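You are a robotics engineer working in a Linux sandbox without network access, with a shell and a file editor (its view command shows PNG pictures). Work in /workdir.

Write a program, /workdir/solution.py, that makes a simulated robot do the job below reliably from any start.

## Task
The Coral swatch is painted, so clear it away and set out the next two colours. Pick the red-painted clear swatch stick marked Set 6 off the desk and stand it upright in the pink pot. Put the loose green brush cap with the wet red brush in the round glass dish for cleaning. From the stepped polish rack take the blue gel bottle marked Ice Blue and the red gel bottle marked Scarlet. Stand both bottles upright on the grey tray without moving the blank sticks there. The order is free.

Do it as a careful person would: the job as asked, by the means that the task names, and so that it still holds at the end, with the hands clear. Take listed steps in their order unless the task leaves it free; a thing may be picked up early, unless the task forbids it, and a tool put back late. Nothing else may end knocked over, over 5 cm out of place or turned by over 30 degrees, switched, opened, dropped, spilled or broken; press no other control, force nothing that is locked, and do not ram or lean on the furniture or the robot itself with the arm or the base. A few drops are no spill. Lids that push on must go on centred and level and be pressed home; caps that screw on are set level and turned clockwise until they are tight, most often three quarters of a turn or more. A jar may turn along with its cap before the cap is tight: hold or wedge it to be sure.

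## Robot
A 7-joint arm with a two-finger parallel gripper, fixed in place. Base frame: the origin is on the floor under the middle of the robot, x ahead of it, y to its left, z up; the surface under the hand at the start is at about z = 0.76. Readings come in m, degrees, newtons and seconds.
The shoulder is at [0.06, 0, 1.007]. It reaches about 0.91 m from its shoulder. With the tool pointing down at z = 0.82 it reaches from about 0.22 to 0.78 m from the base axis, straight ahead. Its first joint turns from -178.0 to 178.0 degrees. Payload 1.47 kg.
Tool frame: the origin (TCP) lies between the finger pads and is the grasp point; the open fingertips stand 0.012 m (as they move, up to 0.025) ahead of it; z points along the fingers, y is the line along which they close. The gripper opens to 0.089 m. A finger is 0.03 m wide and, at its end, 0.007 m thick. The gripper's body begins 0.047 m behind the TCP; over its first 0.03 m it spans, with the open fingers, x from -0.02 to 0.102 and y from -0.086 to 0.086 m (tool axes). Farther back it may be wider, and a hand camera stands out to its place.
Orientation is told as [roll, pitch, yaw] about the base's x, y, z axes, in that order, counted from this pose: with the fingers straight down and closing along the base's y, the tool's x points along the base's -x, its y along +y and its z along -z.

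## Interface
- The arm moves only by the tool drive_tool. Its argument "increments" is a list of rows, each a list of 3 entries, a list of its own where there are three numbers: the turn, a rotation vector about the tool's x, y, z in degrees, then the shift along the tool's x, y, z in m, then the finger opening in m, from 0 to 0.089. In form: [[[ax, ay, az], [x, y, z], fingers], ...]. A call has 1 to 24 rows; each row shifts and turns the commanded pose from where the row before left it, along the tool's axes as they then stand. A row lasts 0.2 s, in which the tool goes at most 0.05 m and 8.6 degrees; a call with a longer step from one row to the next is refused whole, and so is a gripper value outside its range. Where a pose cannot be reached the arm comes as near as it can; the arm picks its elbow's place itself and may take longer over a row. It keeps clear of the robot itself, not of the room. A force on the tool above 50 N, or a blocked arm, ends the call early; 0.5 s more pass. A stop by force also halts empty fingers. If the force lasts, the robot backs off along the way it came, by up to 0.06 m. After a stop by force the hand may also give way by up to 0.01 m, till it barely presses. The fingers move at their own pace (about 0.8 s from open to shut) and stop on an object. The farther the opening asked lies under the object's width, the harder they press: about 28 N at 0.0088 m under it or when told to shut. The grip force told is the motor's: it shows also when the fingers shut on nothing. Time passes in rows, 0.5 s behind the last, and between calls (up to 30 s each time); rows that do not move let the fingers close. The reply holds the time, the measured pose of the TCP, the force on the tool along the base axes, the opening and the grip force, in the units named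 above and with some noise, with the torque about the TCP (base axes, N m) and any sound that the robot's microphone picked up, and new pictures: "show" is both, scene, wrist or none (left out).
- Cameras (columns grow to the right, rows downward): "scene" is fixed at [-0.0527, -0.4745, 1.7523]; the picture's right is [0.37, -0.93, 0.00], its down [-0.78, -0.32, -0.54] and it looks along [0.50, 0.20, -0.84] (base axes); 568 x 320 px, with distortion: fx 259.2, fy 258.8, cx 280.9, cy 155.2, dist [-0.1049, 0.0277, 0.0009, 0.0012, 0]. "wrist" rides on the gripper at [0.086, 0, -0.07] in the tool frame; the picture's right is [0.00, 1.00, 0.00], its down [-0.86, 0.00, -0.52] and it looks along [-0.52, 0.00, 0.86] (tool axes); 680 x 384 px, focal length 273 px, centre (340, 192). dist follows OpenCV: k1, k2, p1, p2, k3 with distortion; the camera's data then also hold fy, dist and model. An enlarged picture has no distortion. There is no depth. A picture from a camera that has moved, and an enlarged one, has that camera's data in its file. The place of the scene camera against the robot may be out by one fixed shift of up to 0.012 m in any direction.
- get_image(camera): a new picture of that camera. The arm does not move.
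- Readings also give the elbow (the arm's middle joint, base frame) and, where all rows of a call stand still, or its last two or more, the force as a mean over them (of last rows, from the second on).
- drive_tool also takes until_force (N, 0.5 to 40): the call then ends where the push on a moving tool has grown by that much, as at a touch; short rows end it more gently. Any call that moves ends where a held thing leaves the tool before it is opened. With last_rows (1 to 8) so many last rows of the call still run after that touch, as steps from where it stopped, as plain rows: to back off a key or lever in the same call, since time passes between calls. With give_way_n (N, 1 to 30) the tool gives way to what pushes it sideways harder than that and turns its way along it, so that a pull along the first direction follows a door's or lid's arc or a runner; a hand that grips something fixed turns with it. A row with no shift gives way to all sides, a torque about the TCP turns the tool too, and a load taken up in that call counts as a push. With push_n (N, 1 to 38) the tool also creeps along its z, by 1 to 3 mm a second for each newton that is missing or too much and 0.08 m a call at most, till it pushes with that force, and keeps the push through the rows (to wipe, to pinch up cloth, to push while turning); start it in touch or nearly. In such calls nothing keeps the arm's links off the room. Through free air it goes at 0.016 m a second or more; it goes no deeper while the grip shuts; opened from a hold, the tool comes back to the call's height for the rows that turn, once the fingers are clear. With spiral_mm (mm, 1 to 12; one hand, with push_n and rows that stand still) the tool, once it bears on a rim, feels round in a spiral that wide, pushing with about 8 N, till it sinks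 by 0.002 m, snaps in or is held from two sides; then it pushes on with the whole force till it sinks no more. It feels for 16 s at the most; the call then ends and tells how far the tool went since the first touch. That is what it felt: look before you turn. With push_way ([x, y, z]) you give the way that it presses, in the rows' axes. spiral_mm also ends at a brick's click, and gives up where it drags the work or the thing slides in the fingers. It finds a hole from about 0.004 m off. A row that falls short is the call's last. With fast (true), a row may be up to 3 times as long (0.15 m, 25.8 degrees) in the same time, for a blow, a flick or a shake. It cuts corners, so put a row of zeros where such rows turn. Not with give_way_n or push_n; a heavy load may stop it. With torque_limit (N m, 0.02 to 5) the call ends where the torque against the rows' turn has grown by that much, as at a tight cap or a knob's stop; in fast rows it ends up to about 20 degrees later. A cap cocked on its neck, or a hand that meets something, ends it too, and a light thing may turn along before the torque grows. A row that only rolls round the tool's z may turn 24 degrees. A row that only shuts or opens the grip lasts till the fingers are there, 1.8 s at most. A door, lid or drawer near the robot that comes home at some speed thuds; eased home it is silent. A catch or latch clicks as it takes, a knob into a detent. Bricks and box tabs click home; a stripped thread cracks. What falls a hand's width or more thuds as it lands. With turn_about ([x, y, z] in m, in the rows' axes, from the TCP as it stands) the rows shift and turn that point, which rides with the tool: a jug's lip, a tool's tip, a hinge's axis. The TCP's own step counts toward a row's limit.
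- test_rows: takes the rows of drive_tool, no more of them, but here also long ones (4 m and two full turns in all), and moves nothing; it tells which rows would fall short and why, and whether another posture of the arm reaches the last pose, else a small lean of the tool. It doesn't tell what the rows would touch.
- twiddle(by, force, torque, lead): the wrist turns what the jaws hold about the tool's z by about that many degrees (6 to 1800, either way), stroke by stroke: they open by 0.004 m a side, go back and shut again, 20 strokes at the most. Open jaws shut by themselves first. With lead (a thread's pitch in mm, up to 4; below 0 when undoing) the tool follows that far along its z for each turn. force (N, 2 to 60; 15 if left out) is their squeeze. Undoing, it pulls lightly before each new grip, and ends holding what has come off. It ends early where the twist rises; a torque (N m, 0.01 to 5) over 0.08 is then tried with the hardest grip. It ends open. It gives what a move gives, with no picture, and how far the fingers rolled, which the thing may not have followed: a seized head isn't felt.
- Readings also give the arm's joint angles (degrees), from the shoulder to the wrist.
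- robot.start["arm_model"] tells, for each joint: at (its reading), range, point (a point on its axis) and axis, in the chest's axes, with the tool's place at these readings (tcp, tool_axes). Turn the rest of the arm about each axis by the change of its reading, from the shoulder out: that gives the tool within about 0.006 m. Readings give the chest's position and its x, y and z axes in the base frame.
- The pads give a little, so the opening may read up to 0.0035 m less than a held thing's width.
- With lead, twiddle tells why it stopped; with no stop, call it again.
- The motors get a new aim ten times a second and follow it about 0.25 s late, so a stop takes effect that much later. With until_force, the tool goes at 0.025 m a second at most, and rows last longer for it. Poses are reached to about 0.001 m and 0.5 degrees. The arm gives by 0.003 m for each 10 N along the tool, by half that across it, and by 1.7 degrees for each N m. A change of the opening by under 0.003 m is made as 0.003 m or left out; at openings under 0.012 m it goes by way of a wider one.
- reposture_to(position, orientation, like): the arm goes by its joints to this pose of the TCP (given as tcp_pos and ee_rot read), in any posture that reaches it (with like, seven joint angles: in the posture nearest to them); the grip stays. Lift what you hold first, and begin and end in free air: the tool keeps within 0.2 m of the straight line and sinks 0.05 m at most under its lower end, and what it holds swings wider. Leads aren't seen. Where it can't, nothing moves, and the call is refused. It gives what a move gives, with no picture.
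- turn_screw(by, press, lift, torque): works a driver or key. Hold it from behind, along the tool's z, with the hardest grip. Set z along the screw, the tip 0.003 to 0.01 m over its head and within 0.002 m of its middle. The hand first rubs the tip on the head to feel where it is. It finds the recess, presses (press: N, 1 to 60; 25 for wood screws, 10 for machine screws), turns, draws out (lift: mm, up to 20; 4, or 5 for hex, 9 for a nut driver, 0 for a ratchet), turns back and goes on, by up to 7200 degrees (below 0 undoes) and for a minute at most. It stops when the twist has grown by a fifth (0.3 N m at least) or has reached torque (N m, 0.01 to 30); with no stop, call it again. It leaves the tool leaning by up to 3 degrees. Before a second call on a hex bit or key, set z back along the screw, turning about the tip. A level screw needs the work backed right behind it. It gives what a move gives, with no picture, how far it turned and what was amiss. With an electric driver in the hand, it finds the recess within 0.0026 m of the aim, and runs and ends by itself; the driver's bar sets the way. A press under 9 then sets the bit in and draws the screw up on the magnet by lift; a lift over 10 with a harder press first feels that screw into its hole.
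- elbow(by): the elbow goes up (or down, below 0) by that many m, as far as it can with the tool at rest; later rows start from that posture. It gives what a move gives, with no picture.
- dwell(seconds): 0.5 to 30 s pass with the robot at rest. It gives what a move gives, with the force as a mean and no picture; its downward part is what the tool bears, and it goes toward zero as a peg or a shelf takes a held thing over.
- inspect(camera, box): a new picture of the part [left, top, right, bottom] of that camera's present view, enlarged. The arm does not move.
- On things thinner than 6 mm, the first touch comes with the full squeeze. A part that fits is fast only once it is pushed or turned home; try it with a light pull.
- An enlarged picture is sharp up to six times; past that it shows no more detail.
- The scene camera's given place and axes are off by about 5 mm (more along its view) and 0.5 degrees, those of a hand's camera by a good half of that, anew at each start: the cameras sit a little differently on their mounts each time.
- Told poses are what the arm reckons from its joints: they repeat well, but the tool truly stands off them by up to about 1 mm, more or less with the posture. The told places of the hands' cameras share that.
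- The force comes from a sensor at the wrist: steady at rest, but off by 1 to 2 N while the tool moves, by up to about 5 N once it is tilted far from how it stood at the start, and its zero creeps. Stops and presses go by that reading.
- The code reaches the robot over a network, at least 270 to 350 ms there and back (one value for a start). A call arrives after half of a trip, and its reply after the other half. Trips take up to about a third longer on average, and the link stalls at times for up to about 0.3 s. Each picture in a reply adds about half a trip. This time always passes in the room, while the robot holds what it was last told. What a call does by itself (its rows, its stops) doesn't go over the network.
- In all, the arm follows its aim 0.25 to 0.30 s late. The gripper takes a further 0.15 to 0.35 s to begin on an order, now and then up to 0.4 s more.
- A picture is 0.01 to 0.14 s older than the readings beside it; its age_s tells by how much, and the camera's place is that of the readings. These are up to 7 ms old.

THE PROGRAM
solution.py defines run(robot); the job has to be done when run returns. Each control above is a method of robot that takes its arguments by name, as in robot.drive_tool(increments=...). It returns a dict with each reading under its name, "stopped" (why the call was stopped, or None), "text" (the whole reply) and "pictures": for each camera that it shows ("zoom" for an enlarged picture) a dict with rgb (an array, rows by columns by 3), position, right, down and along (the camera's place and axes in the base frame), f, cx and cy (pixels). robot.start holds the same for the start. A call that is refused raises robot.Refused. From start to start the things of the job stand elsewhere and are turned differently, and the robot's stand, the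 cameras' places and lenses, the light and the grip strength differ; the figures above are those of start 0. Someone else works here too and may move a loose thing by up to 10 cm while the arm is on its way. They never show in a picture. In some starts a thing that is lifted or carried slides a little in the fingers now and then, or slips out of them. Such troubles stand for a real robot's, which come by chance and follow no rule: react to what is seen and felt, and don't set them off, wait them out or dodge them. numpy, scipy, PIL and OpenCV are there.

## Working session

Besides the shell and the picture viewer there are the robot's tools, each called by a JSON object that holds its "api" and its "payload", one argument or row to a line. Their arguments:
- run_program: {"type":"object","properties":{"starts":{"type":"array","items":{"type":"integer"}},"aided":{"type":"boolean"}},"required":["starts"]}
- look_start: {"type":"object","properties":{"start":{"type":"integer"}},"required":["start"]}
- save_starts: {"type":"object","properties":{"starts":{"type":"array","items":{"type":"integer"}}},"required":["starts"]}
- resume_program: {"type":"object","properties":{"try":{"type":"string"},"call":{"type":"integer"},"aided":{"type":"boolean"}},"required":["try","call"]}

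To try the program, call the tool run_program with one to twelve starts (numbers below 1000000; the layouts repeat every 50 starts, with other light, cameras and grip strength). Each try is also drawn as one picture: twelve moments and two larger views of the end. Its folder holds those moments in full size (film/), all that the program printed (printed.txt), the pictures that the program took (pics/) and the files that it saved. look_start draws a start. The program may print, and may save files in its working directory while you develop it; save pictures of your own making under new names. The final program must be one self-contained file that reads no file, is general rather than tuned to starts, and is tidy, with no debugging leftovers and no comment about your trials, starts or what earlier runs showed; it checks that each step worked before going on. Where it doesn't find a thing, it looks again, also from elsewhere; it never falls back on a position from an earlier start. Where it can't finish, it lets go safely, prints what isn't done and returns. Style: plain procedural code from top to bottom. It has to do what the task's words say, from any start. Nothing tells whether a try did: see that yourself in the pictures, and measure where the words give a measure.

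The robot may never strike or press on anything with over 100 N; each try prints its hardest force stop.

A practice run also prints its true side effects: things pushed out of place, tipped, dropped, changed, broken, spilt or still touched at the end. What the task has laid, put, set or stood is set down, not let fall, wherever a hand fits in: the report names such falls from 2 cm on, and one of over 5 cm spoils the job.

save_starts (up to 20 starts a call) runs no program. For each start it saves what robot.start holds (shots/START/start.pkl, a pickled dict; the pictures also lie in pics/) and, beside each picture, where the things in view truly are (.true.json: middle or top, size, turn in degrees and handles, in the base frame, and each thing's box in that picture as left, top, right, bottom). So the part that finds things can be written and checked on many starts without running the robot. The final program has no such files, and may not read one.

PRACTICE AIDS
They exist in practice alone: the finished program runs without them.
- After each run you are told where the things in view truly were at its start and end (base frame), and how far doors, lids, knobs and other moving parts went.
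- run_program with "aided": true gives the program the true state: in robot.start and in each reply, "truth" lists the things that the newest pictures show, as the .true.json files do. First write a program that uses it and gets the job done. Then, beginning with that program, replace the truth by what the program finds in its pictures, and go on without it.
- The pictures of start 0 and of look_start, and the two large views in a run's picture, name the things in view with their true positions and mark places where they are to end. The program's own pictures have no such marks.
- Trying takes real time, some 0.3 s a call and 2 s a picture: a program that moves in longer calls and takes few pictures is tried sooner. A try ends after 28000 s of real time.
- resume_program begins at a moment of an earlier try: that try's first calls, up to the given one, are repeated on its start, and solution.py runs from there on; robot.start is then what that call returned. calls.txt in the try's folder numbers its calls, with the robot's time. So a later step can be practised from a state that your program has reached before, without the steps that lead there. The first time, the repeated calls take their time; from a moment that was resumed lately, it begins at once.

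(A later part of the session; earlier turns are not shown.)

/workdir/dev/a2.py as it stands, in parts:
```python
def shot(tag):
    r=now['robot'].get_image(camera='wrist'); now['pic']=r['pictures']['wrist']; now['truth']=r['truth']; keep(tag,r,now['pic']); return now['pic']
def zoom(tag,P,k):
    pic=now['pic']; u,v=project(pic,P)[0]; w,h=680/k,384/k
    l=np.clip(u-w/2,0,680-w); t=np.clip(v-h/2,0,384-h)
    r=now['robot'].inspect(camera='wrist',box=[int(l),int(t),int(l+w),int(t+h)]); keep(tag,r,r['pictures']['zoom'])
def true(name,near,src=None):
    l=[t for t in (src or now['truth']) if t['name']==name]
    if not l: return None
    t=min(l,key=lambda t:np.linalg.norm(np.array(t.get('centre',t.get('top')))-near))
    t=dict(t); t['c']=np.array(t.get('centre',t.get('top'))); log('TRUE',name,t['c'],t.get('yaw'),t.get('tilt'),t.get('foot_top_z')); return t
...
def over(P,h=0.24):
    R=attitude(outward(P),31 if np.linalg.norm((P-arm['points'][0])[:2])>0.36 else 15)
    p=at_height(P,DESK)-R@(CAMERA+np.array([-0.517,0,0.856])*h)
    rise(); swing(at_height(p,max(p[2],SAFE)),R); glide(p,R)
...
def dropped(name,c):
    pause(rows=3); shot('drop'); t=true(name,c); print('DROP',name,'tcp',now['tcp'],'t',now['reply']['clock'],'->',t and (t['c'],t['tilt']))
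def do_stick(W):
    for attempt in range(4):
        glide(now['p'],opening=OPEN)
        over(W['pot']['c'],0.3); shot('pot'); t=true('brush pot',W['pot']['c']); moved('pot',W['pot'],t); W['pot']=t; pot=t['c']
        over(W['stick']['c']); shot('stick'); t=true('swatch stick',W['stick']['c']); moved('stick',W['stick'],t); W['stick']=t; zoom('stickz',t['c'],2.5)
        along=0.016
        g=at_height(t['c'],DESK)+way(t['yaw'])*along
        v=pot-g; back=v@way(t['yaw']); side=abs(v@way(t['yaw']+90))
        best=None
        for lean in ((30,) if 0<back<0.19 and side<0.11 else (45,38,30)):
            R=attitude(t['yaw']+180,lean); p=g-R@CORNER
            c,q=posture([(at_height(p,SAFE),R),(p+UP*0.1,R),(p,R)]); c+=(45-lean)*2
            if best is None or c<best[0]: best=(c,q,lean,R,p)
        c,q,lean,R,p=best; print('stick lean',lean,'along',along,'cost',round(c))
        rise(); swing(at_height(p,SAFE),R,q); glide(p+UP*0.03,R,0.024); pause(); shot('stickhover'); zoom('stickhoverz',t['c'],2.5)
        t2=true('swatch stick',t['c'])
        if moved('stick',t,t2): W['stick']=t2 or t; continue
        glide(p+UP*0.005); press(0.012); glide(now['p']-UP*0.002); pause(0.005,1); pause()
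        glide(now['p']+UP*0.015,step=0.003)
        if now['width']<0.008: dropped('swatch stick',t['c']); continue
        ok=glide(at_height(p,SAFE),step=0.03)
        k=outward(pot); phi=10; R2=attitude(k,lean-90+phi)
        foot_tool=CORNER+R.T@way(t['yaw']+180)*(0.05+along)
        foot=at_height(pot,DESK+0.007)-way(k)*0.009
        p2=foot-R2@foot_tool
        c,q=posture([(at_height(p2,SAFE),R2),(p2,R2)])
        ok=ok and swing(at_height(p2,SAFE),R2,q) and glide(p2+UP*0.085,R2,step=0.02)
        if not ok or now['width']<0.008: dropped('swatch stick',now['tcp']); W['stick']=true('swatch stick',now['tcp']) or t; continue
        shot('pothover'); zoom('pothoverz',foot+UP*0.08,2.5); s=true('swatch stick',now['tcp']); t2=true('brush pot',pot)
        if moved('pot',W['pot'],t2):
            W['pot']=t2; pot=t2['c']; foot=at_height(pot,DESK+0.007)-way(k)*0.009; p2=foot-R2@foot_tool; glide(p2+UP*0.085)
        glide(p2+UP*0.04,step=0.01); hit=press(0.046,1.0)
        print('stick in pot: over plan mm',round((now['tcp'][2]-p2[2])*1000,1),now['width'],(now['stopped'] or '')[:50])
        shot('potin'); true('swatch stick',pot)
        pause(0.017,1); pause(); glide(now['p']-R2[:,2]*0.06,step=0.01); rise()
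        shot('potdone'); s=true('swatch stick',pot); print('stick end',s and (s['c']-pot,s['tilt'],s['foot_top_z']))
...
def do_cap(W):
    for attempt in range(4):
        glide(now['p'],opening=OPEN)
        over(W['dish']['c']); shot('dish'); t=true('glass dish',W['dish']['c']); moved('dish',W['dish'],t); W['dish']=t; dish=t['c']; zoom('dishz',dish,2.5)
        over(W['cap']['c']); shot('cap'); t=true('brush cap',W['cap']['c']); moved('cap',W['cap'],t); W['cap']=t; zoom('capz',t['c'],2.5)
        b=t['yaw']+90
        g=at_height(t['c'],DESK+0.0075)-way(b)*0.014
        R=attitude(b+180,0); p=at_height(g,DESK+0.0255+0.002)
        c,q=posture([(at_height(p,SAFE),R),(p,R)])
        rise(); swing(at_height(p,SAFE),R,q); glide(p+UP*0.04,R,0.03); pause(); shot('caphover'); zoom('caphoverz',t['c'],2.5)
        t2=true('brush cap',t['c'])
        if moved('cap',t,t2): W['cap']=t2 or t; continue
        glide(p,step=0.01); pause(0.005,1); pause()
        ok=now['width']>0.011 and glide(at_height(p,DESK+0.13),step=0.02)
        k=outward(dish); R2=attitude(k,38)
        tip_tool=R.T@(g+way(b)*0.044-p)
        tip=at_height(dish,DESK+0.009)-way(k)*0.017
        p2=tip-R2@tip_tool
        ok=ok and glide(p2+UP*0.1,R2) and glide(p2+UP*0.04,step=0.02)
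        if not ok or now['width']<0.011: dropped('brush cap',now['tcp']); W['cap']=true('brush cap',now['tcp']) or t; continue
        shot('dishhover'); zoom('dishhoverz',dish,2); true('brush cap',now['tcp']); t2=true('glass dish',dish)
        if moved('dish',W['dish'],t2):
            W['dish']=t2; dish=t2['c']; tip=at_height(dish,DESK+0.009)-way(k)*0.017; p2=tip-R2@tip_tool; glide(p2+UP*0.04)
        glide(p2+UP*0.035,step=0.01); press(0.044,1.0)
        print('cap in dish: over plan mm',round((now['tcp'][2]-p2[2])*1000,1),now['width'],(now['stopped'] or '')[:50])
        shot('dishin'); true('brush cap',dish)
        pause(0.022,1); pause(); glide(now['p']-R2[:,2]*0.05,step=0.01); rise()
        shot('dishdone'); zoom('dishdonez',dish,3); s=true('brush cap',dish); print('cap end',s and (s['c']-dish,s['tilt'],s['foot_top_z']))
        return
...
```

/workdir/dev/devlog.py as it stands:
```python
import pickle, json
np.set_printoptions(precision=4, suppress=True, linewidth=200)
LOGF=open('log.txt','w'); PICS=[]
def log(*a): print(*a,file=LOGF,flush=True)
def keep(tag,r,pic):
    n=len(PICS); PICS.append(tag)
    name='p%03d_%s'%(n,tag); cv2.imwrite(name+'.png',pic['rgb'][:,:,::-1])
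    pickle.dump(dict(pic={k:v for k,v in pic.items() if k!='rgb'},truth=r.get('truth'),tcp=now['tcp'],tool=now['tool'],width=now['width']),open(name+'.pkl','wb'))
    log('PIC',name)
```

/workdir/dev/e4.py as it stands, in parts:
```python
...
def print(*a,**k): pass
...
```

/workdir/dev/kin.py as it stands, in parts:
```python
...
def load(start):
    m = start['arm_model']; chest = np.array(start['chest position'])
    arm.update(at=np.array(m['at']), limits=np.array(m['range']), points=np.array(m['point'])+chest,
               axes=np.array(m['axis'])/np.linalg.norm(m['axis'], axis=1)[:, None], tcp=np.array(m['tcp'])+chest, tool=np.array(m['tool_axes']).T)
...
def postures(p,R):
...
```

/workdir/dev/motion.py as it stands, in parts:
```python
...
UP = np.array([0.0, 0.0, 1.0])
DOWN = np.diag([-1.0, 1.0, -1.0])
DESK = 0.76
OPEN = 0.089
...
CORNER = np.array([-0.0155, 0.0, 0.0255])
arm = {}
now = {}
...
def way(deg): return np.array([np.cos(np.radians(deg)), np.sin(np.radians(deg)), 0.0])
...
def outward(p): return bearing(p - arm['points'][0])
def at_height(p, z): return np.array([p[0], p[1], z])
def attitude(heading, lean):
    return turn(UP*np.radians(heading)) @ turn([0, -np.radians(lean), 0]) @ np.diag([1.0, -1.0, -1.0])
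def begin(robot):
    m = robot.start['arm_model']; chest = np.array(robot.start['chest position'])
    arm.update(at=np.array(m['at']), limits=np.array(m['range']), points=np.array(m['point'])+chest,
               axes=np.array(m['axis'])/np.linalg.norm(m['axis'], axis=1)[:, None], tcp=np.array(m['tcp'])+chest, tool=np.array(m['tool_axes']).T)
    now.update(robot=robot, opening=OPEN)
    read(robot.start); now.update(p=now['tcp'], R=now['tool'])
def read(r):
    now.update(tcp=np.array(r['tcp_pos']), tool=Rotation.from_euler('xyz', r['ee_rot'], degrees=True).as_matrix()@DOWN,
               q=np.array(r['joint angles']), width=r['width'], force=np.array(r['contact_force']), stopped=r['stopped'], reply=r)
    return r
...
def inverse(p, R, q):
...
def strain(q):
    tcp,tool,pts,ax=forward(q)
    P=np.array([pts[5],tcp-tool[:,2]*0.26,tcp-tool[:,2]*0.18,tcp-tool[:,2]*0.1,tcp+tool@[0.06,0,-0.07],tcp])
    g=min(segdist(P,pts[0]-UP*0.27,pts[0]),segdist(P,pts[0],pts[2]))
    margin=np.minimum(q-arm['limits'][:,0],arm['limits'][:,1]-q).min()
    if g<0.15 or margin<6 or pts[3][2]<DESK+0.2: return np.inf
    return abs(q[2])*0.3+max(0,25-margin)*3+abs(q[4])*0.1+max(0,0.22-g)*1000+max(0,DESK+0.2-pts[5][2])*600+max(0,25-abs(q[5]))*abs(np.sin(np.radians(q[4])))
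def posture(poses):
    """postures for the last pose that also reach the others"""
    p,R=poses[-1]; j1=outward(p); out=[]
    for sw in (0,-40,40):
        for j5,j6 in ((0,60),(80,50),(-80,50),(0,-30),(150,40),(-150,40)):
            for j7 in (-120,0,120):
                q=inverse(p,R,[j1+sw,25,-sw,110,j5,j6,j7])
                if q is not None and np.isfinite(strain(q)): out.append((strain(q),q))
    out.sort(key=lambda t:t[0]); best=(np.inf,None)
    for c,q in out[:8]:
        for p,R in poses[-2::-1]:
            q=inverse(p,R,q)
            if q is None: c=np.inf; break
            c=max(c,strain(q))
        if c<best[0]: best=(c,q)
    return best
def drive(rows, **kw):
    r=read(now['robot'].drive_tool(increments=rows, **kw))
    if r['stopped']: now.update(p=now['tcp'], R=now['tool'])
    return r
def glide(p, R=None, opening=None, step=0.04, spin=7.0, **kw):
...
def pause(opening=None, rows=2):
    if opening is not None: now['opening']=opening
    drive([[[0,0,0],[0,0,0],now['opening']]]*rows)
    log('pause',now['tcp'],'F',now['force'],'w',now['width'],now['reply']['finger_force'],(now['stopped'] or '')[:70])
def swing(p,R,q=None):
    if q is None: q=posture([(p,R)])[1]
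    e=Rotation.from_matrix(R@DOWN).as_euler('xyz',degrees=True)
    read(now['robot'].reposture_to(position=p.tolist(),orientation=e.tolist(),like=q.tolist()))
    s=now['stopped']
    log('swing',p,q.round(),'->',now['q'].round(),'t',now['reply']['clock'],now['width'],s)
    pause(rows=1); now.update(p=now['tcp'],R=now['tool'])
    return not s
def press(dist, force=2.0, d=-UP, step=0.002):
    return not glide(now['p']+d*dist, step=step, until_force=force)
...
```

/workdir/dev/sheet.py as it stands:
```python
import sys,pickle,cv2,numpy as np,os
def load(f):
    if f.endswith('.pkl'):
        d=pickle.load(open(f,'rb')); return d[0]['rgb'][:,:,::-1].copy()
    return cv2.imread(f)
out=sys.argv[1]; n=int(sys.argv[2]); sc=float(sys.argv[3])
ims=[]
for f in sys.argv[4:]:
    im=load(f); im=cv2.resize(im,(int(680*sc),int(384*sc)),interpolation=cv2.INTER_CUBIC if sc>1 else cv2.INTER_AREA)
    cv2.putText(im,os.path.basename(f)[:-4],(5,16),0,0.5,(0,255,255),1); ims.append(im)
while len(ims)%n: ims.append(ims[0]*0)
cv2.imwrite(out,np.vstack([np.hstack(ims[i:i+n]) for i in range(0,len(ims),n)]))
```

```bash
cd /workdir && python - <<'E'
s=open('dev/motion.py').read()
a=s.index('def posture(poses):'); b=s.index('def drive(')
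s=s[:a]+'''def postures(poses):
    """Postures for the first pose from which the arm can go on through the others, the easiest first."""
    p,R=poses[-1]; out=[]
    for swivel in (0,-20,20,-45,45,-70,70):
        for j5,j7 in ((0,0),(0,140),(0,-140),(60,-120),(-60,120)):
            q=inverse(p,R,[outward(p)+swivel,15,-swivel,120,j5,50,j7])
            if q is None or any(np.abs(q-o[2]).max()<5 for o in out): continue
            last=q; c=strain(q)
            for pp,RR in poses[-2::-1]:
                q=inverse(pp,RR,q)
                c=np.inf if q is None else max(c,strain(q))
                if not np.isfinite(c): break
            if np.isfinite(c) and q[5]>5 and abs(q[4])<110: out.append((c,q,last))
    return sorted(out,key=lambda o:o[0])
def posture(poses):
    o=postures(poses)
    return o[0][:2] if o else (np.inf,None)
'''+s[b:]
a=s.index('def swing('); b=s.index('def press(')
s=s[:a]+'''def repose(p,R,q):
    e=Rotation.from_matrix(R@DOWN).as_euler('xyz',degrees=True)
    try: read(now['robot'].reposture_to(position=p.tolist(),orientation=e.tolist(),like=q.tolist()))
    except now['robot'].Refused as ex:
        print('refused',now['q'].round(),q.round(),ex); return False
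    log('swing',p,q.round(),'->',now['q'].round(),'t',now['reply']['clock'],now['width'],now['stopped'])
    return True
def swing(p,R,q=None):
    if q is None: q=posture([(p,R)])[1]
    ok=q is not None and repose(p,R,q)
    if not ok:
        b=(outward(p)+outward(now['p']))/2
        mid=(at_height(arm['points'][0]+way(b)*0.42,1.05),attitude(b,0))
        repose(*mid,posture([mid])[1])
        ok=q is not None and not now['stopped'] and repose(p,R,q)
    s=now['stopped']
    pause(rows=1); now.update(p=now['tcp'],R=now['tool'])
    if not ok and not s: print('glide instead'); return glide(p,R)
    return not s
'''+s[b:]
open('dev/motion.py','w').write(s)
s=open('dev/a2.py').read()
s=s.replace("""    R=attitude(outward(P),31 if np.linalg.norm((P-arm['points'][0])[:2])>0.36 else 15)""","""    R=attitude(outward(P),np.interp(np.linalg.norm((P-arm['points'][0])[:2]),[0.18,0.44],[-5,31]))""")
s=s.replace("""    for attempt in range(4):
        glide(now['p'],opening=OPEN)
        over(W['pot']""","""    for attempt in range(6):
        glide(now['p'],opening=OPEN)
        over(W['pot']""")
s=s.replace("""        if now['width']<0.008: dropped('swatch stick',t['c']); continue
""","""        if now['width']<0.008: dropped('swatch stick',t['c']); continue
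        shot('stickheld'); zoom('stickheldz',now['tcp']+R@CORNER,4); true('swatch stick',now['tcp'])
""")
s=s.replace("""dropped('swatch stick',now['tcp']); W['stick']=true('swatch stick',now['tcp']) or t; continue""","""W['stick']=dropped('swatch stick',now['tcp']) or t; continue""")
s=s.replace("""dropped('brush cap',now['tcp']); W['cap']=true('brush cap',now['tcp']) or t; continue""","""W['cap']=dropped('brush cap',now['tcp']) or t; continue""")
s=s.replace("""    pause(rows=3); shot('drop'); t=true(name,c); print('DROP',name,'tcp',now['tcp'],'t',now['reply']['clock'],'->',t and (t['c'],t['tilt']))""",
"""    s=now['stopped']; tcp=now['tcp']; pause(OPEN,rows=3); over(c,0.33); shot('drop'); t=true(name,at_height(c,DESK)); print('DROP',name,'tcp',tcp,'t',now['reply']['clock'],(s or '')[:60],'->',t and (t['c'],t['tilt'])); return t""")
open('dev/a2.py','w').write(s)
E
cat dev/motion.py dev/devlog.py dev/a2.py > solution.py
cat > /tmp/t.py <<'E'
import pickle,json,time,os,sys
os.chdir('/tmp')
exec(open('/workdir/dev/motion.py').read())
np.set_printoptions(precision=3,suppress=True,linewidth=200)
class Rb: pass
r=Rb(); r.start=pickle.load(open('/workdir/shots/1/start.pkl','rb')); begin(r)
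for rr in (0.2,0.24,0.28,0.34,0.42):
  row=[]
  for h in range(0,181,30):
    best='--'
    for lean in (55,45,38,30,20):
        R=attitude(h,lean); g=np.array([0.06+rr,0,DESK]); p=g-R@CORNER
        c,q=posture([(at_height(p,0.98),R),(p+UP*0.1,R),(p,R)])
        if c<70: best='%d(%d)'%(lean,c); break
    row.append(best)
  print(rr,row)
t=time.time(); posture([(at_height(p,0.98),R),(p+UP*0.1,R),(p,R)]); print(time.time()-t)
E
python /tmp/t.py
```

```text
0.2 ['--', '--', '--', '55(65)', '55(47)', '55(41)', '55(40)']
0.24 ['--', '--', '--', '55(32)', '55(31)', '55(29)', '55(30)']
0.28 ['--', '--', '55(48)', '55(30)', '55(23)', '55(21)', '55(25)']
0.34 ['20(49)', '30(49)', '55(36)', '55(15)', '55(13)', '55(16)', '55(24)']
0.42 ['38(56)', '55(48)', '55(18)', '55(7)', '55(8)', '55(13)', '55(26)']
0.17868256568908691
```

{"api": "run_program", "payload": {
  "starts": [53,54,56,60],
  "aided": true
}}

```text
start 53: the program ran to its end; ended at 270 s after 193 calls; force stops 0; side effects: none; picture: runs/011_start53/film.png
truly, at the start (base frame, m): swatch stick middle [0.367, -0.164, 0.762], turned 101.0 degrees; brush pot middle [0.246, -0.028, 0.798], turned -140.0 degrees; gel polish bottle middle [0.84, 0.179, 0.785], turned -121.0 degrees; swatch tray top [0.58, -0.595, 0.763], turned -90.0 degrees; gel polish bottle middle [0.908, 0.138, 0.817], turned -106.0 degrees; brush cap middle [0.566, -0.336, 0.768], turned 16.0 degrees; glass dish middle [0.406, -0.464, 0.775], turned -162.0 degrees; marker pen middle [0.501, -0.061, 0.766], turned 17.0 degrees; emery board middle [0.5, 0.18, 0.762], turned -82.0 degrees; marker cap middle [0.517, -0.112, 0.766], turned 17.0 degrees; gel polish box lid middle [0.614, -0.058, 0.779], turned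 to -0.0 degrees (shut 0.0, open 150.0); gel polish box middle [0.616, -0.057, 0.769], turned -72.0 degrees
truly, at the end (base frame, m): swatch stick middle [0.228, -0.024, 0.813], turned 166.0 degrees; brush pot middle [0.248, -0.028, 0.798], turned -140.0 degrees; gel polish bottle middle [0.53, -0.621, 0.783], turned 173.0 degrees; swatch tray top [0.58, -0.595, 0.763], turned -90.0 degrees; gel polish bottle middle [0.528, -0.568, 0.783], turned -166.0 degrees; brush cap middle [0.409, -0.467, 0.783], turned 38.0 degrees; glass dish middle [0.406, -0.465, 0.775], turned -161.0 degrees; marker pen middle [0.501, -0.061, 0.766], turned 17.0 degrees; gel polish box lid middle [0.614, -0.058, 0.779], turned to -0.0 degrees (shut 0.0, open 150.0); gel polish box middle [0.616, -0.057, 0.769], turned -72.0 degrees; emery board middle [0.5, 0.18, 0.762], turned -82.0 degrees; nail buffer middle [0.708, -0.052, 0.779], turned -87.0 degrees; nail buffer middle [0.704, -0.051, 0.766], turned -86.0 degrees
truly, parts that move: gel polish box lid turns from 0 (shut) to 150 (open) degrees: -0 at the start, -0 to -0 on the way, -0 at the end; nail tip case lid turns from 0 (shut) to 115 (open) degrees: -0 at the start, -0 to -0 on the way, -0 at the end; ten second key slides from 0 (shut) to 2 (open) mm: -0 at the start, -0 to -0 on the way, -0 at the end; thirty second key slides from 0 (shut) to 2 (open) mm: -0 at the start, -0 to -0 on the way, -0 at the end; sixty second key slides from 0 (shut) to 2 (open) mm: -0 at the start, -0 to -0 on the way, -0 at the end; low heat key slides from 0 (shut) to 2 (open) mm: -0 at the start, -0 to -0 on the way, -0 at the end; cleanser pump slides from 0 (shut) to 12 (open) mm: -0 at the start, -0 to -0 on the way, -0 at the end
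stick lean 30 along 0.016 cost 50
stick in pot: over plan mm 3.0 0.0096 stopped in row 21: the force on the tool changed b
stick end (array([-0.018,  0.004,  0.015]), 76, [0.764, 0.862])
cap in dish: over plan mm -2.0 0.0152 stopped in row 22: the force on the tool changed b
cap end (array([ 0.003, -0.003,  0.008]), 55, [0.759, 0.806])
blue on tray: over plan mm -0.4 0.0152 stopped in row 22: the force on the tool changed b
blue end (array([0.   , 0.001, 0.02 ]), 0)
red on tray: over plan mm 0.3 0.0164 stopped in row 21: the force on the tool changed b
red end (array([-0.002,  0.   ,  0.02 ]), 0)

start 54: the program ran to its end; ended at 456 s after 341 calls; force stops 3, the hardest at 50 N; side effects: swatch was dropped, not set down; picture: runs/011_start54/film.png
truly, at the start (base frame, m): swatch stick middle [0.247, -0.138, 0.762], turned 18.0 degrees; brush pot middle [0.422, -0.017, 0.798], turned 96.0 degrees; gel polish bottle middle [0.84, 0.179, 0.785], turned -121.0 degrees; swatch tray top [0.58, -0.595, 0.763], turned -90.0 degrees; gel polish bottle middle [0.908, 0.138, 0.817], turned -106.0 degrees; brush cap middle [0.566, -0.336, 0.768], turned 16.0 degrees; glass dish middle [0.447, -0.623, 0.775], turned 7.0 degrees; gel polish bottle middle [0.478, -0.177, 0.78], turned 98.0 degrees
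truly, at the end (base frame, m): swatch stick middle [0.461, -0.098, 0.761], turned 159.0 degrees; brush pot middle [0.421, -0.008, 0.798], turned 104.0 degrees; swatch tray top [0.58, -0.595, 0.763], turned -90.0 degrees; gel polish bottle middle [0.528, -0.566, 0.783], turned -166.0 degrees; brush cap middle [0.45, -0.627, 0.782], turned 32.0 degrees; glass dish middle [0.448, -0.624, 0.775], turned 6.0 degrees; marker pen middle [0.501, -0.061, 0.766], turned 18.0 degrees; marker cap middle [0.517, -0.112, 0.766], turned 18.0 degrees; gel polish bottle middle [0.478, -0.177, 0.78], turned 98.0 degrees; gel polish box lid middle [0.614, -0.058, 0.779], turned to -0.0 degrees (shut 0.0, open 150.0); gel polish box middle [0.616, -0.057, 0.769], turned -72.0 degrees; emery board middle [0.5, 0.18, 0.762], turned -82.0 degrees; nail buffer middle [0.708, -0.052, 0.779], turned -87.0 degrees; nail buffer middle [0.704, -0.051, 0.766], turned -86.0 degrees; jar lid middle [0.72, 0.15, 0.781], turned -90.0 degrees; nail tip case lid middle [0.719, 0.22, 0.779], turned to -0.0 degrees (shut 0.0, open 115.0)
truly, parts that move: gel polish box lid turns from 0 (shut) to 150 (open) degrees: -0 at the start, -0 to -0 on the way, -0 at the end; nail tip case lid turns from 0 (shut) to 115 (open) degrees: -0 at the start, -0 to -0 on the way, -0 at the end; ten second key slides from 0 (shut) to 2 (open) mm: -0 at the start, -0 to -0 on the way, -0 at the end; thirty second key slides from 0 (shut) to 2 (open) mm: -0 at the start, -0 to -0 on the way, -0 at the end; sixty second key slides from 0 (shut) to 2 (open) mm: -0 at the start, -0 to -0 on the way, -0 at the end; low heat key slides from 0 (shut) to 2 (open) mm: -0 at the start, -0 to -0 on the way, -0 at the end; cleanser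 pump slides from 0 (shut) to 12 (open) mm: -0 at the start, -0 to -0 on the way, -0 at the end
refused [ -3. -37.   0. 154.   0.  43.  -0.] [-36. -45.   0. 152.   0.  71.   0.] it found no way there; nothing moved
refused [-18. -12.  -1. 116.  -0.  76.  -0.] [-36. -45.   0. 152.   0.  71.   0.] it found no way there; nothing moved
glide instead
stick lean 30 along 0.016 cost 53
refused [-68. -38.  44. 140.   1.  88. 126.] [ -3.  24.   0.  89.   0. 118.   0.] it found no way there; nothing moved
DROP swatch stick tcp [ 0.4472 -0.1297  1.0496] t 82.3  -> (array([ 0.461, -0.098,  0.761]), 179)
stick lean 30 along 0.016 cost 69
DROP swatch stick tcp [ 0.4507 -0.0946  0.8207] t 120.0  -> (array([ 0.461, -0.098,  0.761]), 179)
stick lean 30 along 0.016 cost 69
DROP swatch stick tcp [ 0.4459 -0.0923  0.8244] t 157.0  -> (array([ 0.461, -0.098,  0.761]), 179)
MOVED pot [ 0.422 -0.017  0.798] [ 0.421 -0.011  0.798] yaw 96.0 101.0 t 162.1 tcp [ 0.4217 -0.0168  0.959 ]
stick lean 30 along 0.016 cost 69
DROP swatch stick tcp [ 0.4467 -0.0919  0.8207] t 194.4  -> (array([ 0.461, -0.098,  0.761]), 179)
stick lean 30 along 0.016 cost 69
DROP swatch stick tcp [ 0.448  -0.092   0.8197] t 234.0  -> (array([ 0.461, -0.098,  0.761]), 179)
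stick lean 30 along 0.016 cost 69
DROP swatch stick tcp [ 0.4503 -0.0931  0.8156] t 271.6  -> (array([ 0.461, -0.098,  0.761]), 179)
cap in dish: over plan mm -3.7 0.0152 stopped in row 22: the force on the tool changed b
cap end (array([ 0.003, -0.004,  0.007]), 55, [0.758, 0.807])
blue on tray: over plan mm -0.5 0.0152 stopped in row 23: the force on the tool changed b
blue end (array([-0.001, -0.001,  0.02 ]), 0)
red on tray: over plan mm 0.5 0.0164 stopped in row 23: the force on the tool changed b
red end (array([-0.002,  0.002,  0.02 ]), 0)

start 56: the program ran to its end; ended at 318 s after 223 calls; force stops 0; side effects: none; picture: runs/011_start56/film.png
truly, at the start (base frame, m): swatch stick middle [0.358, -0.372, 0.762], turned 171.0 degrees; brush pot middle [0.288, -0.048, 0.798], turned -81.0 degrees; gel polish bottle middle [0.84, 0.179, 0.785], turned -121.0 degrees; swatch tray top [0.58, -0.595, 0.763], turned -90.0 degrees; gel polish bottle middle [0.908, 0.138, 0.817], turned -106.0 degrees; brush cap middle [0.566, -0.336, 0.768], turned 16.0 degrees; glass dish middle [0.272, -0.543, 0.775], turned 130.0 degrees; gel polish bottle middle [0.549, -0.392, 0.78], turned -38.0 degrees
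truly, at the end (base frame, m): swatch stick middle [0.284, -0.048, 0.805], turned 152.0 degrees; brush pot middle [0.288, -0.048, 0.798], turned -81.0 degrees; gel polish bottle middle [0.529, -0.621, 0.783], turned 173.0 degrees; swatch tray top [0.58, -0.595, 0.763], turned -90.0 degrees; gel polish bottle middle [0.532, -0.568, 0.783], turned -166.0 degrees; brush cap middle [0.275, -0.548, 0.783], turned 22.0 degrees; glass dish middle [0.274, -0.544, 0.775], turned 133.0 degrees; marker pen middle [0.501, -0.061, 0.766], turned 17.0 degrees; gel polish box lid middle [0.614, -0.058, 0.779], turned to -0.0 degrees (shut 0.0, open 150.0); gel polish box middle [0.616, -0.057, 0.769], turned -72.0 degrees; emery board middle [0.5, 0.18, 0.762], turned -82.0 degrees; nail buffer middle [0.708, -0.052, 0.779], turned -87.0 degrees; nail buffer middle [0.704, -0.051, 0.766], turned -86.0 degrees; gel polish bottle middle [0.549, -0.392, 0.78], turned -38.0 degrees
truly, parts that move: gel polish box lid turns from 0 (shut) to 150 (open) degrees: -0 at the start, -0 to -0 on the way, -0 at the end; nail tip case lid turns from 0 (shut) to 115 (open) degrees: -0 at the start, -0 to -0 on the way, -0 at the end; ten second key slides from 0 (shut) to 2 (open) mm: -0 at the start, -0 to -0 on the way, -0 at the end; thirty second key slides from 0 (shut) to 2 (open) mm: -0 at the start, -0 to -0 on the way, -0 at the end; sixty second key slides from 0 (shut) to 2 (open) mm: -0 at the start, -0 to -0 on the way, -0 at the end; low heat key slides from 0 (shut) to 2 (open) mm: -0 at the start, -0 to -0 on the way, -0 at the end; cleanser pump slides from 0 (shut) to 12 (open) mm: -0 at the start, -0 to -0 on the way, -0 at the end
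stick lean 45 along 0.016 cost 10
DROP swatch stick tcp [ 0.3354 -0.3689  0.8016] t 73.7  -> (array([ 0.386, -0.326,  0.762]), 0)
MOVED stick [ 0.358 -0.372  0.762] [ 0.386 -0.326  0.762] yaw 171.0 173.0 t 85.9 tcp [ 0.3349 -0.3434  0.8953]
stick lean 45 along 0.016 cost 11
stick in pot: over plan mm -2.8 0.01 stopped in row 24: the force on the tool changed b
stick end (array([-0.004,  0.   ,  0.007]), 53, [0.764, 0.846])
cap in dish: over plan mm -3.7 0.0152 stopped in row 21: the force on the tool changed b
cap end (array([ 0.003, -0.005,  0.008]), 54, [0.759, 0.807])
blue on tray: over plan mm -0.8 0.0152 stopped in row 21: the force on the tool changed b
blue end (array([-0.001,  0.001,  0.02 ]), 0)
red on tray: over plan mm -1.0 0.0164 stopped in row 22: the force on the tool changed b
red end (array([0.002, 0.   , 0.02 ]), 0)

start 60: the program ran to its end; ended at 284 s after 193 calls; force stops 0; side effects: none; picture: runs/011_start60/film.png
truly, at the start (base frame, m): swatch stick middle [0.364, -0.278, 0.762], turned -86.0 degrees; brush pot middle [0.406, 0.204, 0.798], turned 160.0 degrees; swatch tray top [0.58, -0.595, 0.763], turned -90.0 degrees; gel polish bottle middle [0.908, 0.138, 0.817], turned -106.0 degrees; brush cap middle [0.566, -0.336, 0.768], turned 16.0 degrees; glass dish middle [0.315, -0.556, 0.775], turned 14.0 degrees; gel polish bottle middle [0.541, -0.232, 0.78], turned 44.0 degrees; marker cap middle [0.517, -0.112, 0.766], turned 17.0 degrees; marker pen middle [0.501, -0.061, 0.766], turned 17.0 degrees; gel polish box lid middle [0.614, -0.058, 0.779], turned to -0.0 degrees (shut 0.0, open 150.0); gel polish box middle [0.616, -0.057, 0.769], turned -72.0 degrees
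truly, at the end (base frame, m): swatch stick middle [0.402, 0.203, 0.805], turned -146.0 degrees; brush pot middle [0.406, 0.204, 0.798], turned 160.0 degrees; gel polish bottle middle [0.528, -0.619, 0.783], turned 173.0 degrees; swatch tray top [0.58, -0.595, 0.763], turned -90.0 degrees; gel polish bottle middle [0.534, -0.568, 0.783], turned -165.0 degrees; brush cap middle [0.317, -0.559, 0.783], turned 22.0 degrees; glass dish middle [0.315, -0.556, 0.775], turned 14.0 degrees; emery board middle [0.5, 0.18, 0.762], turned -82.0 degrees; gel brush middle [0.543, 0.34, 0.764], turned -9.0 degrees; marker pen middle [0.501, -0.061, 0.766], turned 17.0 degrees; liner brush middle [0.6, 0.367, 0.764], turned 7.0 degrees; dotting tool middle [0.506, 0.445, 0.764], turned 15.0 degrees; nail tip case lid middle [0.719, 0.22, 0.779], turned to -0.0 degrees (shut 0.0, open 115.0); jar lid middle [0.72, 0.15, 0.781], turned -90.0 degrees; nail tip case middle [0.72, 0.22, 0.769], turned -90.0 degrees; gel polish box lid middle [0.614, -0.058, 0.779], turned to -0.0 degrees (shut 0.0, open 150.0)
truly, parts that move: gel polish box lid turns from 0 (shut) to 150 (open) degrees: -0 at the start, -0 to -0 on the way, -0 at the end; nail tip case lid turns from 0 (shut) to 115 (open) degrees: -0 at the start, -0 to -0 on the way, -0 at the end; ten second key slides from 0 (shut) to 2 (open) mm: -0 at the start, -0 to -0 on the way, -0 at the end; thirty second key slides from 0 (shut) to 2 (open) mm: -0 at the start, -0 to -0 on the way, -0 at the end; sixty second key slides from 0 (shut) to 2 (open) mm: -0 at the start, -0 to -0 on the way, -0 at the end; low heat key slides from 0 (shut) to 2 (open) mm: -0 at the start, -0 to -0 on the way, -0 at the end; cleanser pump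 slides from 0 (shut) to 12 (open) mm: -0 at the start, -0 to -0 on the way, -0 at the end
stick lean 45 along 0.016 cost 14
stick in pot: over plan mm -3.3 0.0101 stopped in row 24: the force on the tool changed b
stick end (array([-0.004, -0.001,  0.007]), 53, [0.764, 0.846])
cap in dish: over plan mm -1.4 0.0151 stopped in row 21: the force on the tool changed b
cap end (array([ 0.002, -0.003,  0.008]), 55, [0.758, 0.807])
blue on tray: over plan mm -0.5 0.0151 stopped in row 23: the force on the tool changed b
blue end (array([-0.002,  0.003,  0.02 ]), 0)
red on tray: over plan mm 0.4 0.0164 stopped in row 22: the force on the tool changed b
red end (array([0.004, 0.   , 0.02 ]), 0)
```

```bash
cd /workdir/runs && python ../dev/sheet.py /tmp/m.png 4 0.7 011_start53/p*stickheldz.png 011_start53/p*_potin.png 011_start53/p*_potdone.png 011_start53/p*_endpotz.png 011_start60/p*stickheldz.png 011_start60/p*_potin.png 011_start60/p*_potdone.png 011_start60/p*_endpotz.png ../shots/1/pics/000_scene.png ../shots/2/pics/000_scene.png ../shots/3/pics/000_scene.png ../shots/5/pics/000_scene.png; for s in 53 60; do grep -B3 -A9 potin 011_start$s/log.txt | cut -c1-170; done
```

```text
TRUE brush pot [ 0.246 -0.028  0.798] -140.0 0 [0.76, 0.835]
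glide [ 0.2549 -0.0293  0.8765] err [0.6 0.3 0.7] 0.4 q [ -7.   0.  -1. 138.  -0.  91.   0.] F [ 0.2 -0.5  0.1] w 0.0096 18.1 t 72.7 
glide [ 0.2549 -0.0293  0.8305] err [-0.3  0.6 -9. ] 0.4 q [ -7.   6.  -1. 140.   0.  85.   0.] F [-0.4 -0.5  0.3] w 0.0096 18.5 t 77.8 stopped in row 21: the force on th
PIC p018_potin
TRUE swatch stick [ 0.231 -0.026  0.819] 171.0 80 [0.77, 0.869]
pause [ 0.2552 -0.0299  0.8399] F [-0.4 -0.5  1.8] w 0.0172 0.0 
pause [ 0.2553 -0.0299  0.8399] F [-0.3 -0.2  1.9] w 0.0172 0.1 
glide [ 0.3006 -0.0368  0.8781] err [-0.4 -0.3 -1.2] 0.1 q [ -7.   8.  -1. 128.   0.  94.   0.] F [-0.2 -0.4  0.2] w 0.0172 0.0 t 83.2 
glide [ 0.3006 -0.0368  0.98  ] err [ 0.7 -0.3 -1. ] 0.5 q [ -7.  -1.  -1. 121.  -0. 110.   0.] F [-0.3 -0.6  0.2] w 0.0172 0.1 t 84.6 
PIC p019_potdone
TRUE swatch stick [ 0.228 -0.024  0.813] 166.0 76 [0.764, 0.862]
glide [ 0.3006 -0.0368  0.98  ] err [ 0.5 -0.4 -0.8] 0.3 q [ -7.  -1.  -1. 121.  -0. 110.   0.] F [ 0.  -0.4  0.2] w 0.0888 0.0 t 87.2 
swing [ 0.3838 -0.4342  0.98  ] [-53.  -4.  -0. 132.   0.  21.  -0.] -> [-45.  -4.  -8. 132.  -1.  21.   1.] t 90.1 0.0888 None
TRUE brush pot [0.406 0.204 0.798] 160.0 0 [0.76, 0.835]
glide [0.4119 0.2075 0.884 ] err [ 0.1 -0.   0.7] 0.1 q [ 29.  23.   2. 102.  -0.  91.   0.] F [-0.2  0.6  0.2] w 0.0105 18.5 t 78.1 
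glide [0.4119 0.2075 0.838 ] err [ 0.6  0.4 -2.7] 0.1 q [ 29.  26.   2. 104.  -1.  85.   1.] F [-0.3  0.3  0.6] w 0.0101 18.7 t 83.8 stopped in row 24: the force on the t
PIC p018_potin
TRUE swatch stick [0.392 0.197 0.814] -151.0 80 [0.764, 0.863]
pause [0.4113 0.2071 0.8407] F [-0.4  0.3  0.3] w 0.0168 0.1 
pause [0.4113 0.2071 0.8407] F [-0.2  0.3  0.3] w 0.0168 0.1 
glide [0.4409 0.2246 0.8898] err [-0.3 -0.1  0.3] 0.0 q [29. 29.  2. 91. -1. 95.  1.] F [-0.4  0.2 -0.1] w 0.0168 0.0 t 89.7 
glide [0.4409 0.2246 0.98  ] err [ 0.   0.3 -0.1] 0.1 q [ 29.  25.   2.  82.  -1. 108.   1.] F [-0.3  0.4  0. ] w 0.0168 0.0 t 91.2 
PIC p019_potdone
TRUE swatch stick [0.402 0.203 0.805] -146.0 53 [0.764, 0.846]
glide [0.4409 0.2246 0.98  ] err [-0.2  0.1  0. ] 0.0 q [ 29.  25.   2.  82.  -1. 108.   1.] F [-0.2  0.1  0.2] w 0.0888 0.1 t 93.6 
swing [ 0.2995 -0.5223  0.98  ] [-65.   2.   0. 125.  -0.  22.   0.] -> [-59.   2.  -6. 125.   1.  22.  -1.] t 97.3 0.0888 None
```

View /tmp/m.png

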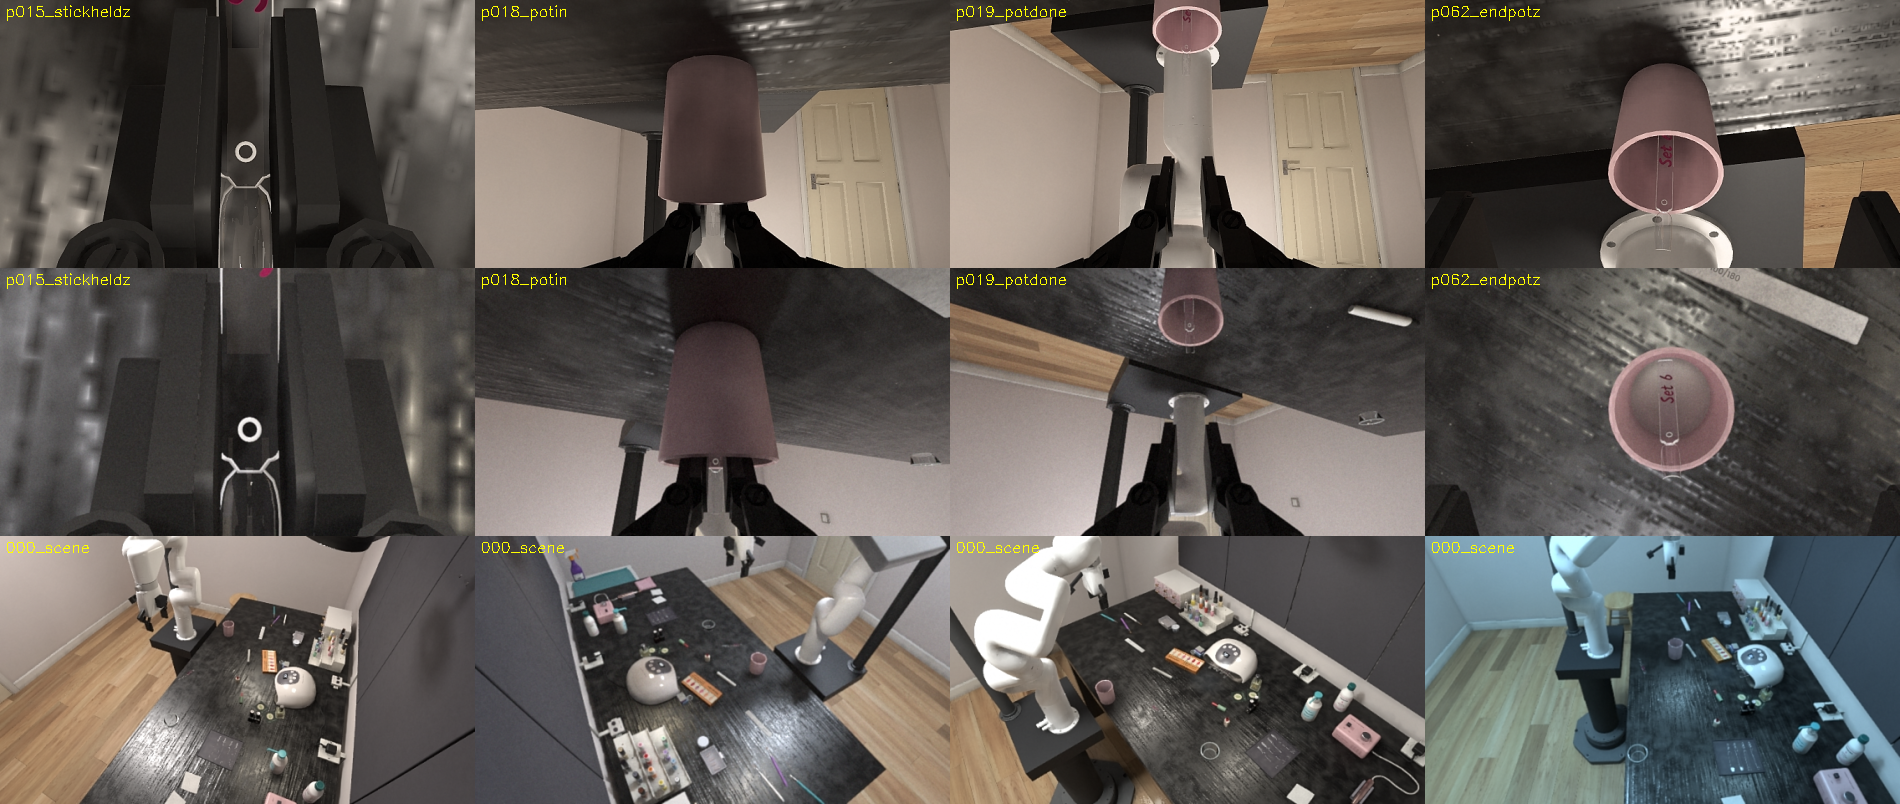

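```bash
cd /workdir && sed -n 44,62p runs/011_start60/calls.txt; grep -n -A14 stickheldz runs/011_start60/log.txt | cut -c1-150; python - <<'E'
import pickle,numpy as np
def ray(p,u,v):
    d=np.array(p['along'])+(u-p['cx'])/p['f']*np.array(p['right'])+(v-p['cy'])/p['f']*np.array(p['down']); return np.array(p['position']),d
import glob
A=[];B=[]
for run,name,(u,v) in (('011_start53','p019_potdone',((1140-950)/0.7,92/0.7)),('011_start60','p019_potdone',((1122-950)/0.7,(410-268)/0.7))):
    p=pickle.load(open(f'runs/{run}/{name}.pkl','rb'))['pic']; o,d=ray(p,u,v); d/=np.linalg.norm(d)
    M=np.eye(3)-np.outer(d,d); A.append(M); B.append(M@o)
print(np.linalg.lstsq(np.vstack(A),np.hstack(B),rcond=None)[0])
E
```

```text
44 59.5 s drive_tool
45 61.2 s drive_tool
46 62.5 s drive_tool
47 64.6 s drive_tool
48 64.9 s get_image
49 65.5 s inspect
50 68.5 s drive_tool
51 72.6 s reposture_to
52 73.7 s drive_tool
53 75.2 s drive_tool
54 75.6 s get_image
55 76.1 s inspect
56 78.1 s drive_tool
57 83.8 s drive_tool
58 84.2 s get_image
59 86.3 s drive_tool
60 87.5 s drive_tool
61 89.7 s drive_tool
62 91.2 s drive_tool
59:PIC p015_stickheldz
60-TRUE swatch stick [ 0.365 -0.277  0.775] -86.0 0 [0.773, 0.777]
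61-glide [ 0.3656 -0.301   0.98  ] err [ 0.1 -0.6 -0.8] 0.6 q [ -72.   25.   19.   88.   16.  107. -147.] F [0.1 0.2 0.2] w 0.0105 18.5 t 68.5 
62-swing [0.4119 0.2075 0.98  ] [ 31.  18.   0.  92.   0. 105.   0.] -> [ 30.  18.   1.  92.  -0. 105.   0.] t 72.6 0.0101 None
63-pause [0.4118 0.2074 0.9802] F [-0.2  0.3  0.2] w 0.0101 18.5 
64-glide [0.4119 0.2075 0.929 ] err [0.  0.3 0.2] 0.1 q [29. 20.  2. 98. -0. 97.  0.] F [0.1 0.3 0.2] w 0.0101 18.6 t 75.2 
65-PIC p016_pothover
66-PIC p017_pothoverz
67-TRUE swatch stick [0.392 0.197 0.901] -151.0 80 [0.852, 0.951]
68-TRUE brush pot [0.406 0.204 0.798] 160.0 0 [0.76, 0.835]
69-glide [0.4119 0.2075 0.884 ] err [ 0.1 -0.   0.7] 0.1 q [ 29.  23.   2. 102.  -0.  91.   0.] F [-0.2  0.6  0.2] w 0.0105 18.5 t 78.1 
70-glide [0.4119 0.2075 0.838 ] err [ 0.6  0.4 -2.7] 0.1 q [ 29.  26.   2. 104.  -1.  85.   1.] F [-0.3  0.3  0.6] w 0.0101 18.7 t 83.8 stopped in row
71-PIC p018_potin
72-TRUE swatch stick [0.392 0.197 0.814] -151.0 80 [0.764, 0.863]
73-pause [0.4113 0.2071 0.8407] F [-0.4  0.3  0.3] w 0.0168 0.1 
[-0.09985131  0.16510116  0.74990635]
```

```bash
cd /workdir && cat > dev/r1.py <<'E'
def tr(tag):
    r=now['robot'].get_image(camera='wrist'); keep(tag,r,r['pictures']['wrist'])
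    print(tag,[(t['centre'],t['yaw'],t['tilt'],t['foot_top_z']) for t in r['truth'] if t['name']=='swatch stick' and t['centre'][0]<0.6],now['width'],now['force'])
def run(robot):
    robot.start.setdefault('arm_model',None)
    now.update(robot=robot,opening=0.005); read(robot.start); now.update(p=now['tcp'],R=now['tool'])
    tr('in'); pause(0.017,1); tr('open'); pause(); tr('wait'); pause(rows=10); tr('wait2')
    glide(now['p']-now['R'][:,2]*0.01,step=0.005); tr('r1'); glide(now['p']-now['R'][:,2]*0.05,step=0.01); tr('r2')
E
cat dev/motion.py dev/devlog.py dev/r1.py > solution.py
```

```text
(no output)
```

{"api": "resume_program", "payload": {
  "try": "011_start60",
  "call": 57,
  "aided": true
}}

```text
start 60: the program ran to its end; ended at 97 s after 11 calls; force stops 0; side effects: none; picture: runs/012_start60/film.png
truly, at the start (base frame, m): swatch stick middle [0.364, -0.278, 0.762], turned -86.0 degrees; brush pot middle [0.406, 0.204, 0.798], turned 160.0 degrees; swatch tray top [0.58, -0.595, 0.763], turned -90.0 degrees; gel polish bottle middle [0.908, 0.138, 0.817], turned -106.0 degrees; brush cap middle [0.566, -0.336, 0.768], turned 16.0 degrees; glass dish middle [0.315, -0.556, 0.775], turned 14.0 degrees; gel polish bottle middle [0.541, -0.232, 0.78], turned 44.0 degrees; marker cap middle [0.517, -0.112, 0.766], turned 17.0 degrees; marker pen middle [0.501, -0.061, 0.766], turned 17.0 degrees; gel polish box lid middle [0.614, -0.058, 0.779], turned to -0.0 degrees (shut 0.0, open 150.0); gel polish box middle [0.616, -0.057, 0.769], turned -72.0 degrees
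truly, at the end (base frame, m): swatch stick middle [0.402, 0.203, 0.805], turned -146.0 degrees; brush pot middle [0.406, 0.204, 0.798], turned 160.0 degrees; swatch tray top [0.58, -0.595, 0.763], turned -90.0 degrees; gel polish bottle middle [0.908, 0.138, 0.817], turned -106.0 degrees; brush cap middle [0.566, -0.336, 0.768], turned 16.0 degrees; glass dish middle [0.315, -0.556, 0.775], turned 14.0 degrees; emery board middle [0.5, 0.18, 0.762], turned -82.0 degrees; dotting tool middle [0.506, 0.445, 0.764], turned 15.0 degrees; nail tip case lid middle [0.719, 0.22, 0.779], turned to -0.0 degrees (shut 0.0, open 115.0); nail tip case middle [0.72, 0.22, 0.769], turned -90.0 degrees; jar lid middle [0.72, 0.15, 0.781], turned -90.0 degrees; marker pen middle [0.501, -0.061, 0.766], turned 17.0 degrees; gel polish box lid middle [0.614, -0.058, 0.779], turned to -0.0 degrees (shut 0.0, open 150.0); gel polish box middle [0.616, -0.057, 0.769], turned -72.0 degrees; nail buffer middle [0.708, -0.052, 0.779], turned -87.0 degrees; nail buffer middle [0.704, -0.051, 0.766], turned -86.0 degrees
truly, parts that move: gel polish box lid turns from 0 (shut) to 150 (open) degrees: -0 at the start, -0 to -0 on the way, -0 at the end; ten second key slides from 0 (shut) to 2 (open) mm: -0 at the start, -0 to -0 on the way, -0 at the end; low heat key slides from 0 (shut) to 2 (open) mm: -0 at the start, -0 to -0 on the way, -0 at the end; thirty second key slides from 0 (shut) to 2 (open) mm: -0 at the start, -0 to -0 on the way, -0 at the end; sixty second key slides from 0 (shut) to 2 (open) mm: -0 at the start, -0 to -0 on the way, -0 at the end; nail tip case lid turns from 0 (shut) to 115 (open) degrees: -0 at the start, -0 to -0 on the way, -0 at the end
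in [([0.392, 0.197, 0.814], -151.0, 80, [0.764, 0.863])] 0.0101 [-0.3  0.3  0.6]
open [([0.402, 0.203, 0.805], -146.0, 53, [0.764, 0.846])] 0.0168 [-0.4  0.3  0.3]
wait [([0.402, 0.203, 0.805], -146.0, 53, [0.764, 0.846])] 0.0168 [-0.2  0.5  0.3]
wait2 [([0.402, 0.203, 0.805], -146.0, 53, [0.764, 0.846])] 0.0168 [-0.3  0.4  0.3]
r1 [([0.402, 0.203, 0.805], -146.0, 53, [0.764, 0.846])] 0.0168 [-0.4  0.4  0.2]
r2 [([0.402, 0.203, 0.805], -146.0, 53, [0.764, 0.846])] 0.0168 [0.2 0.3 0. ]
```

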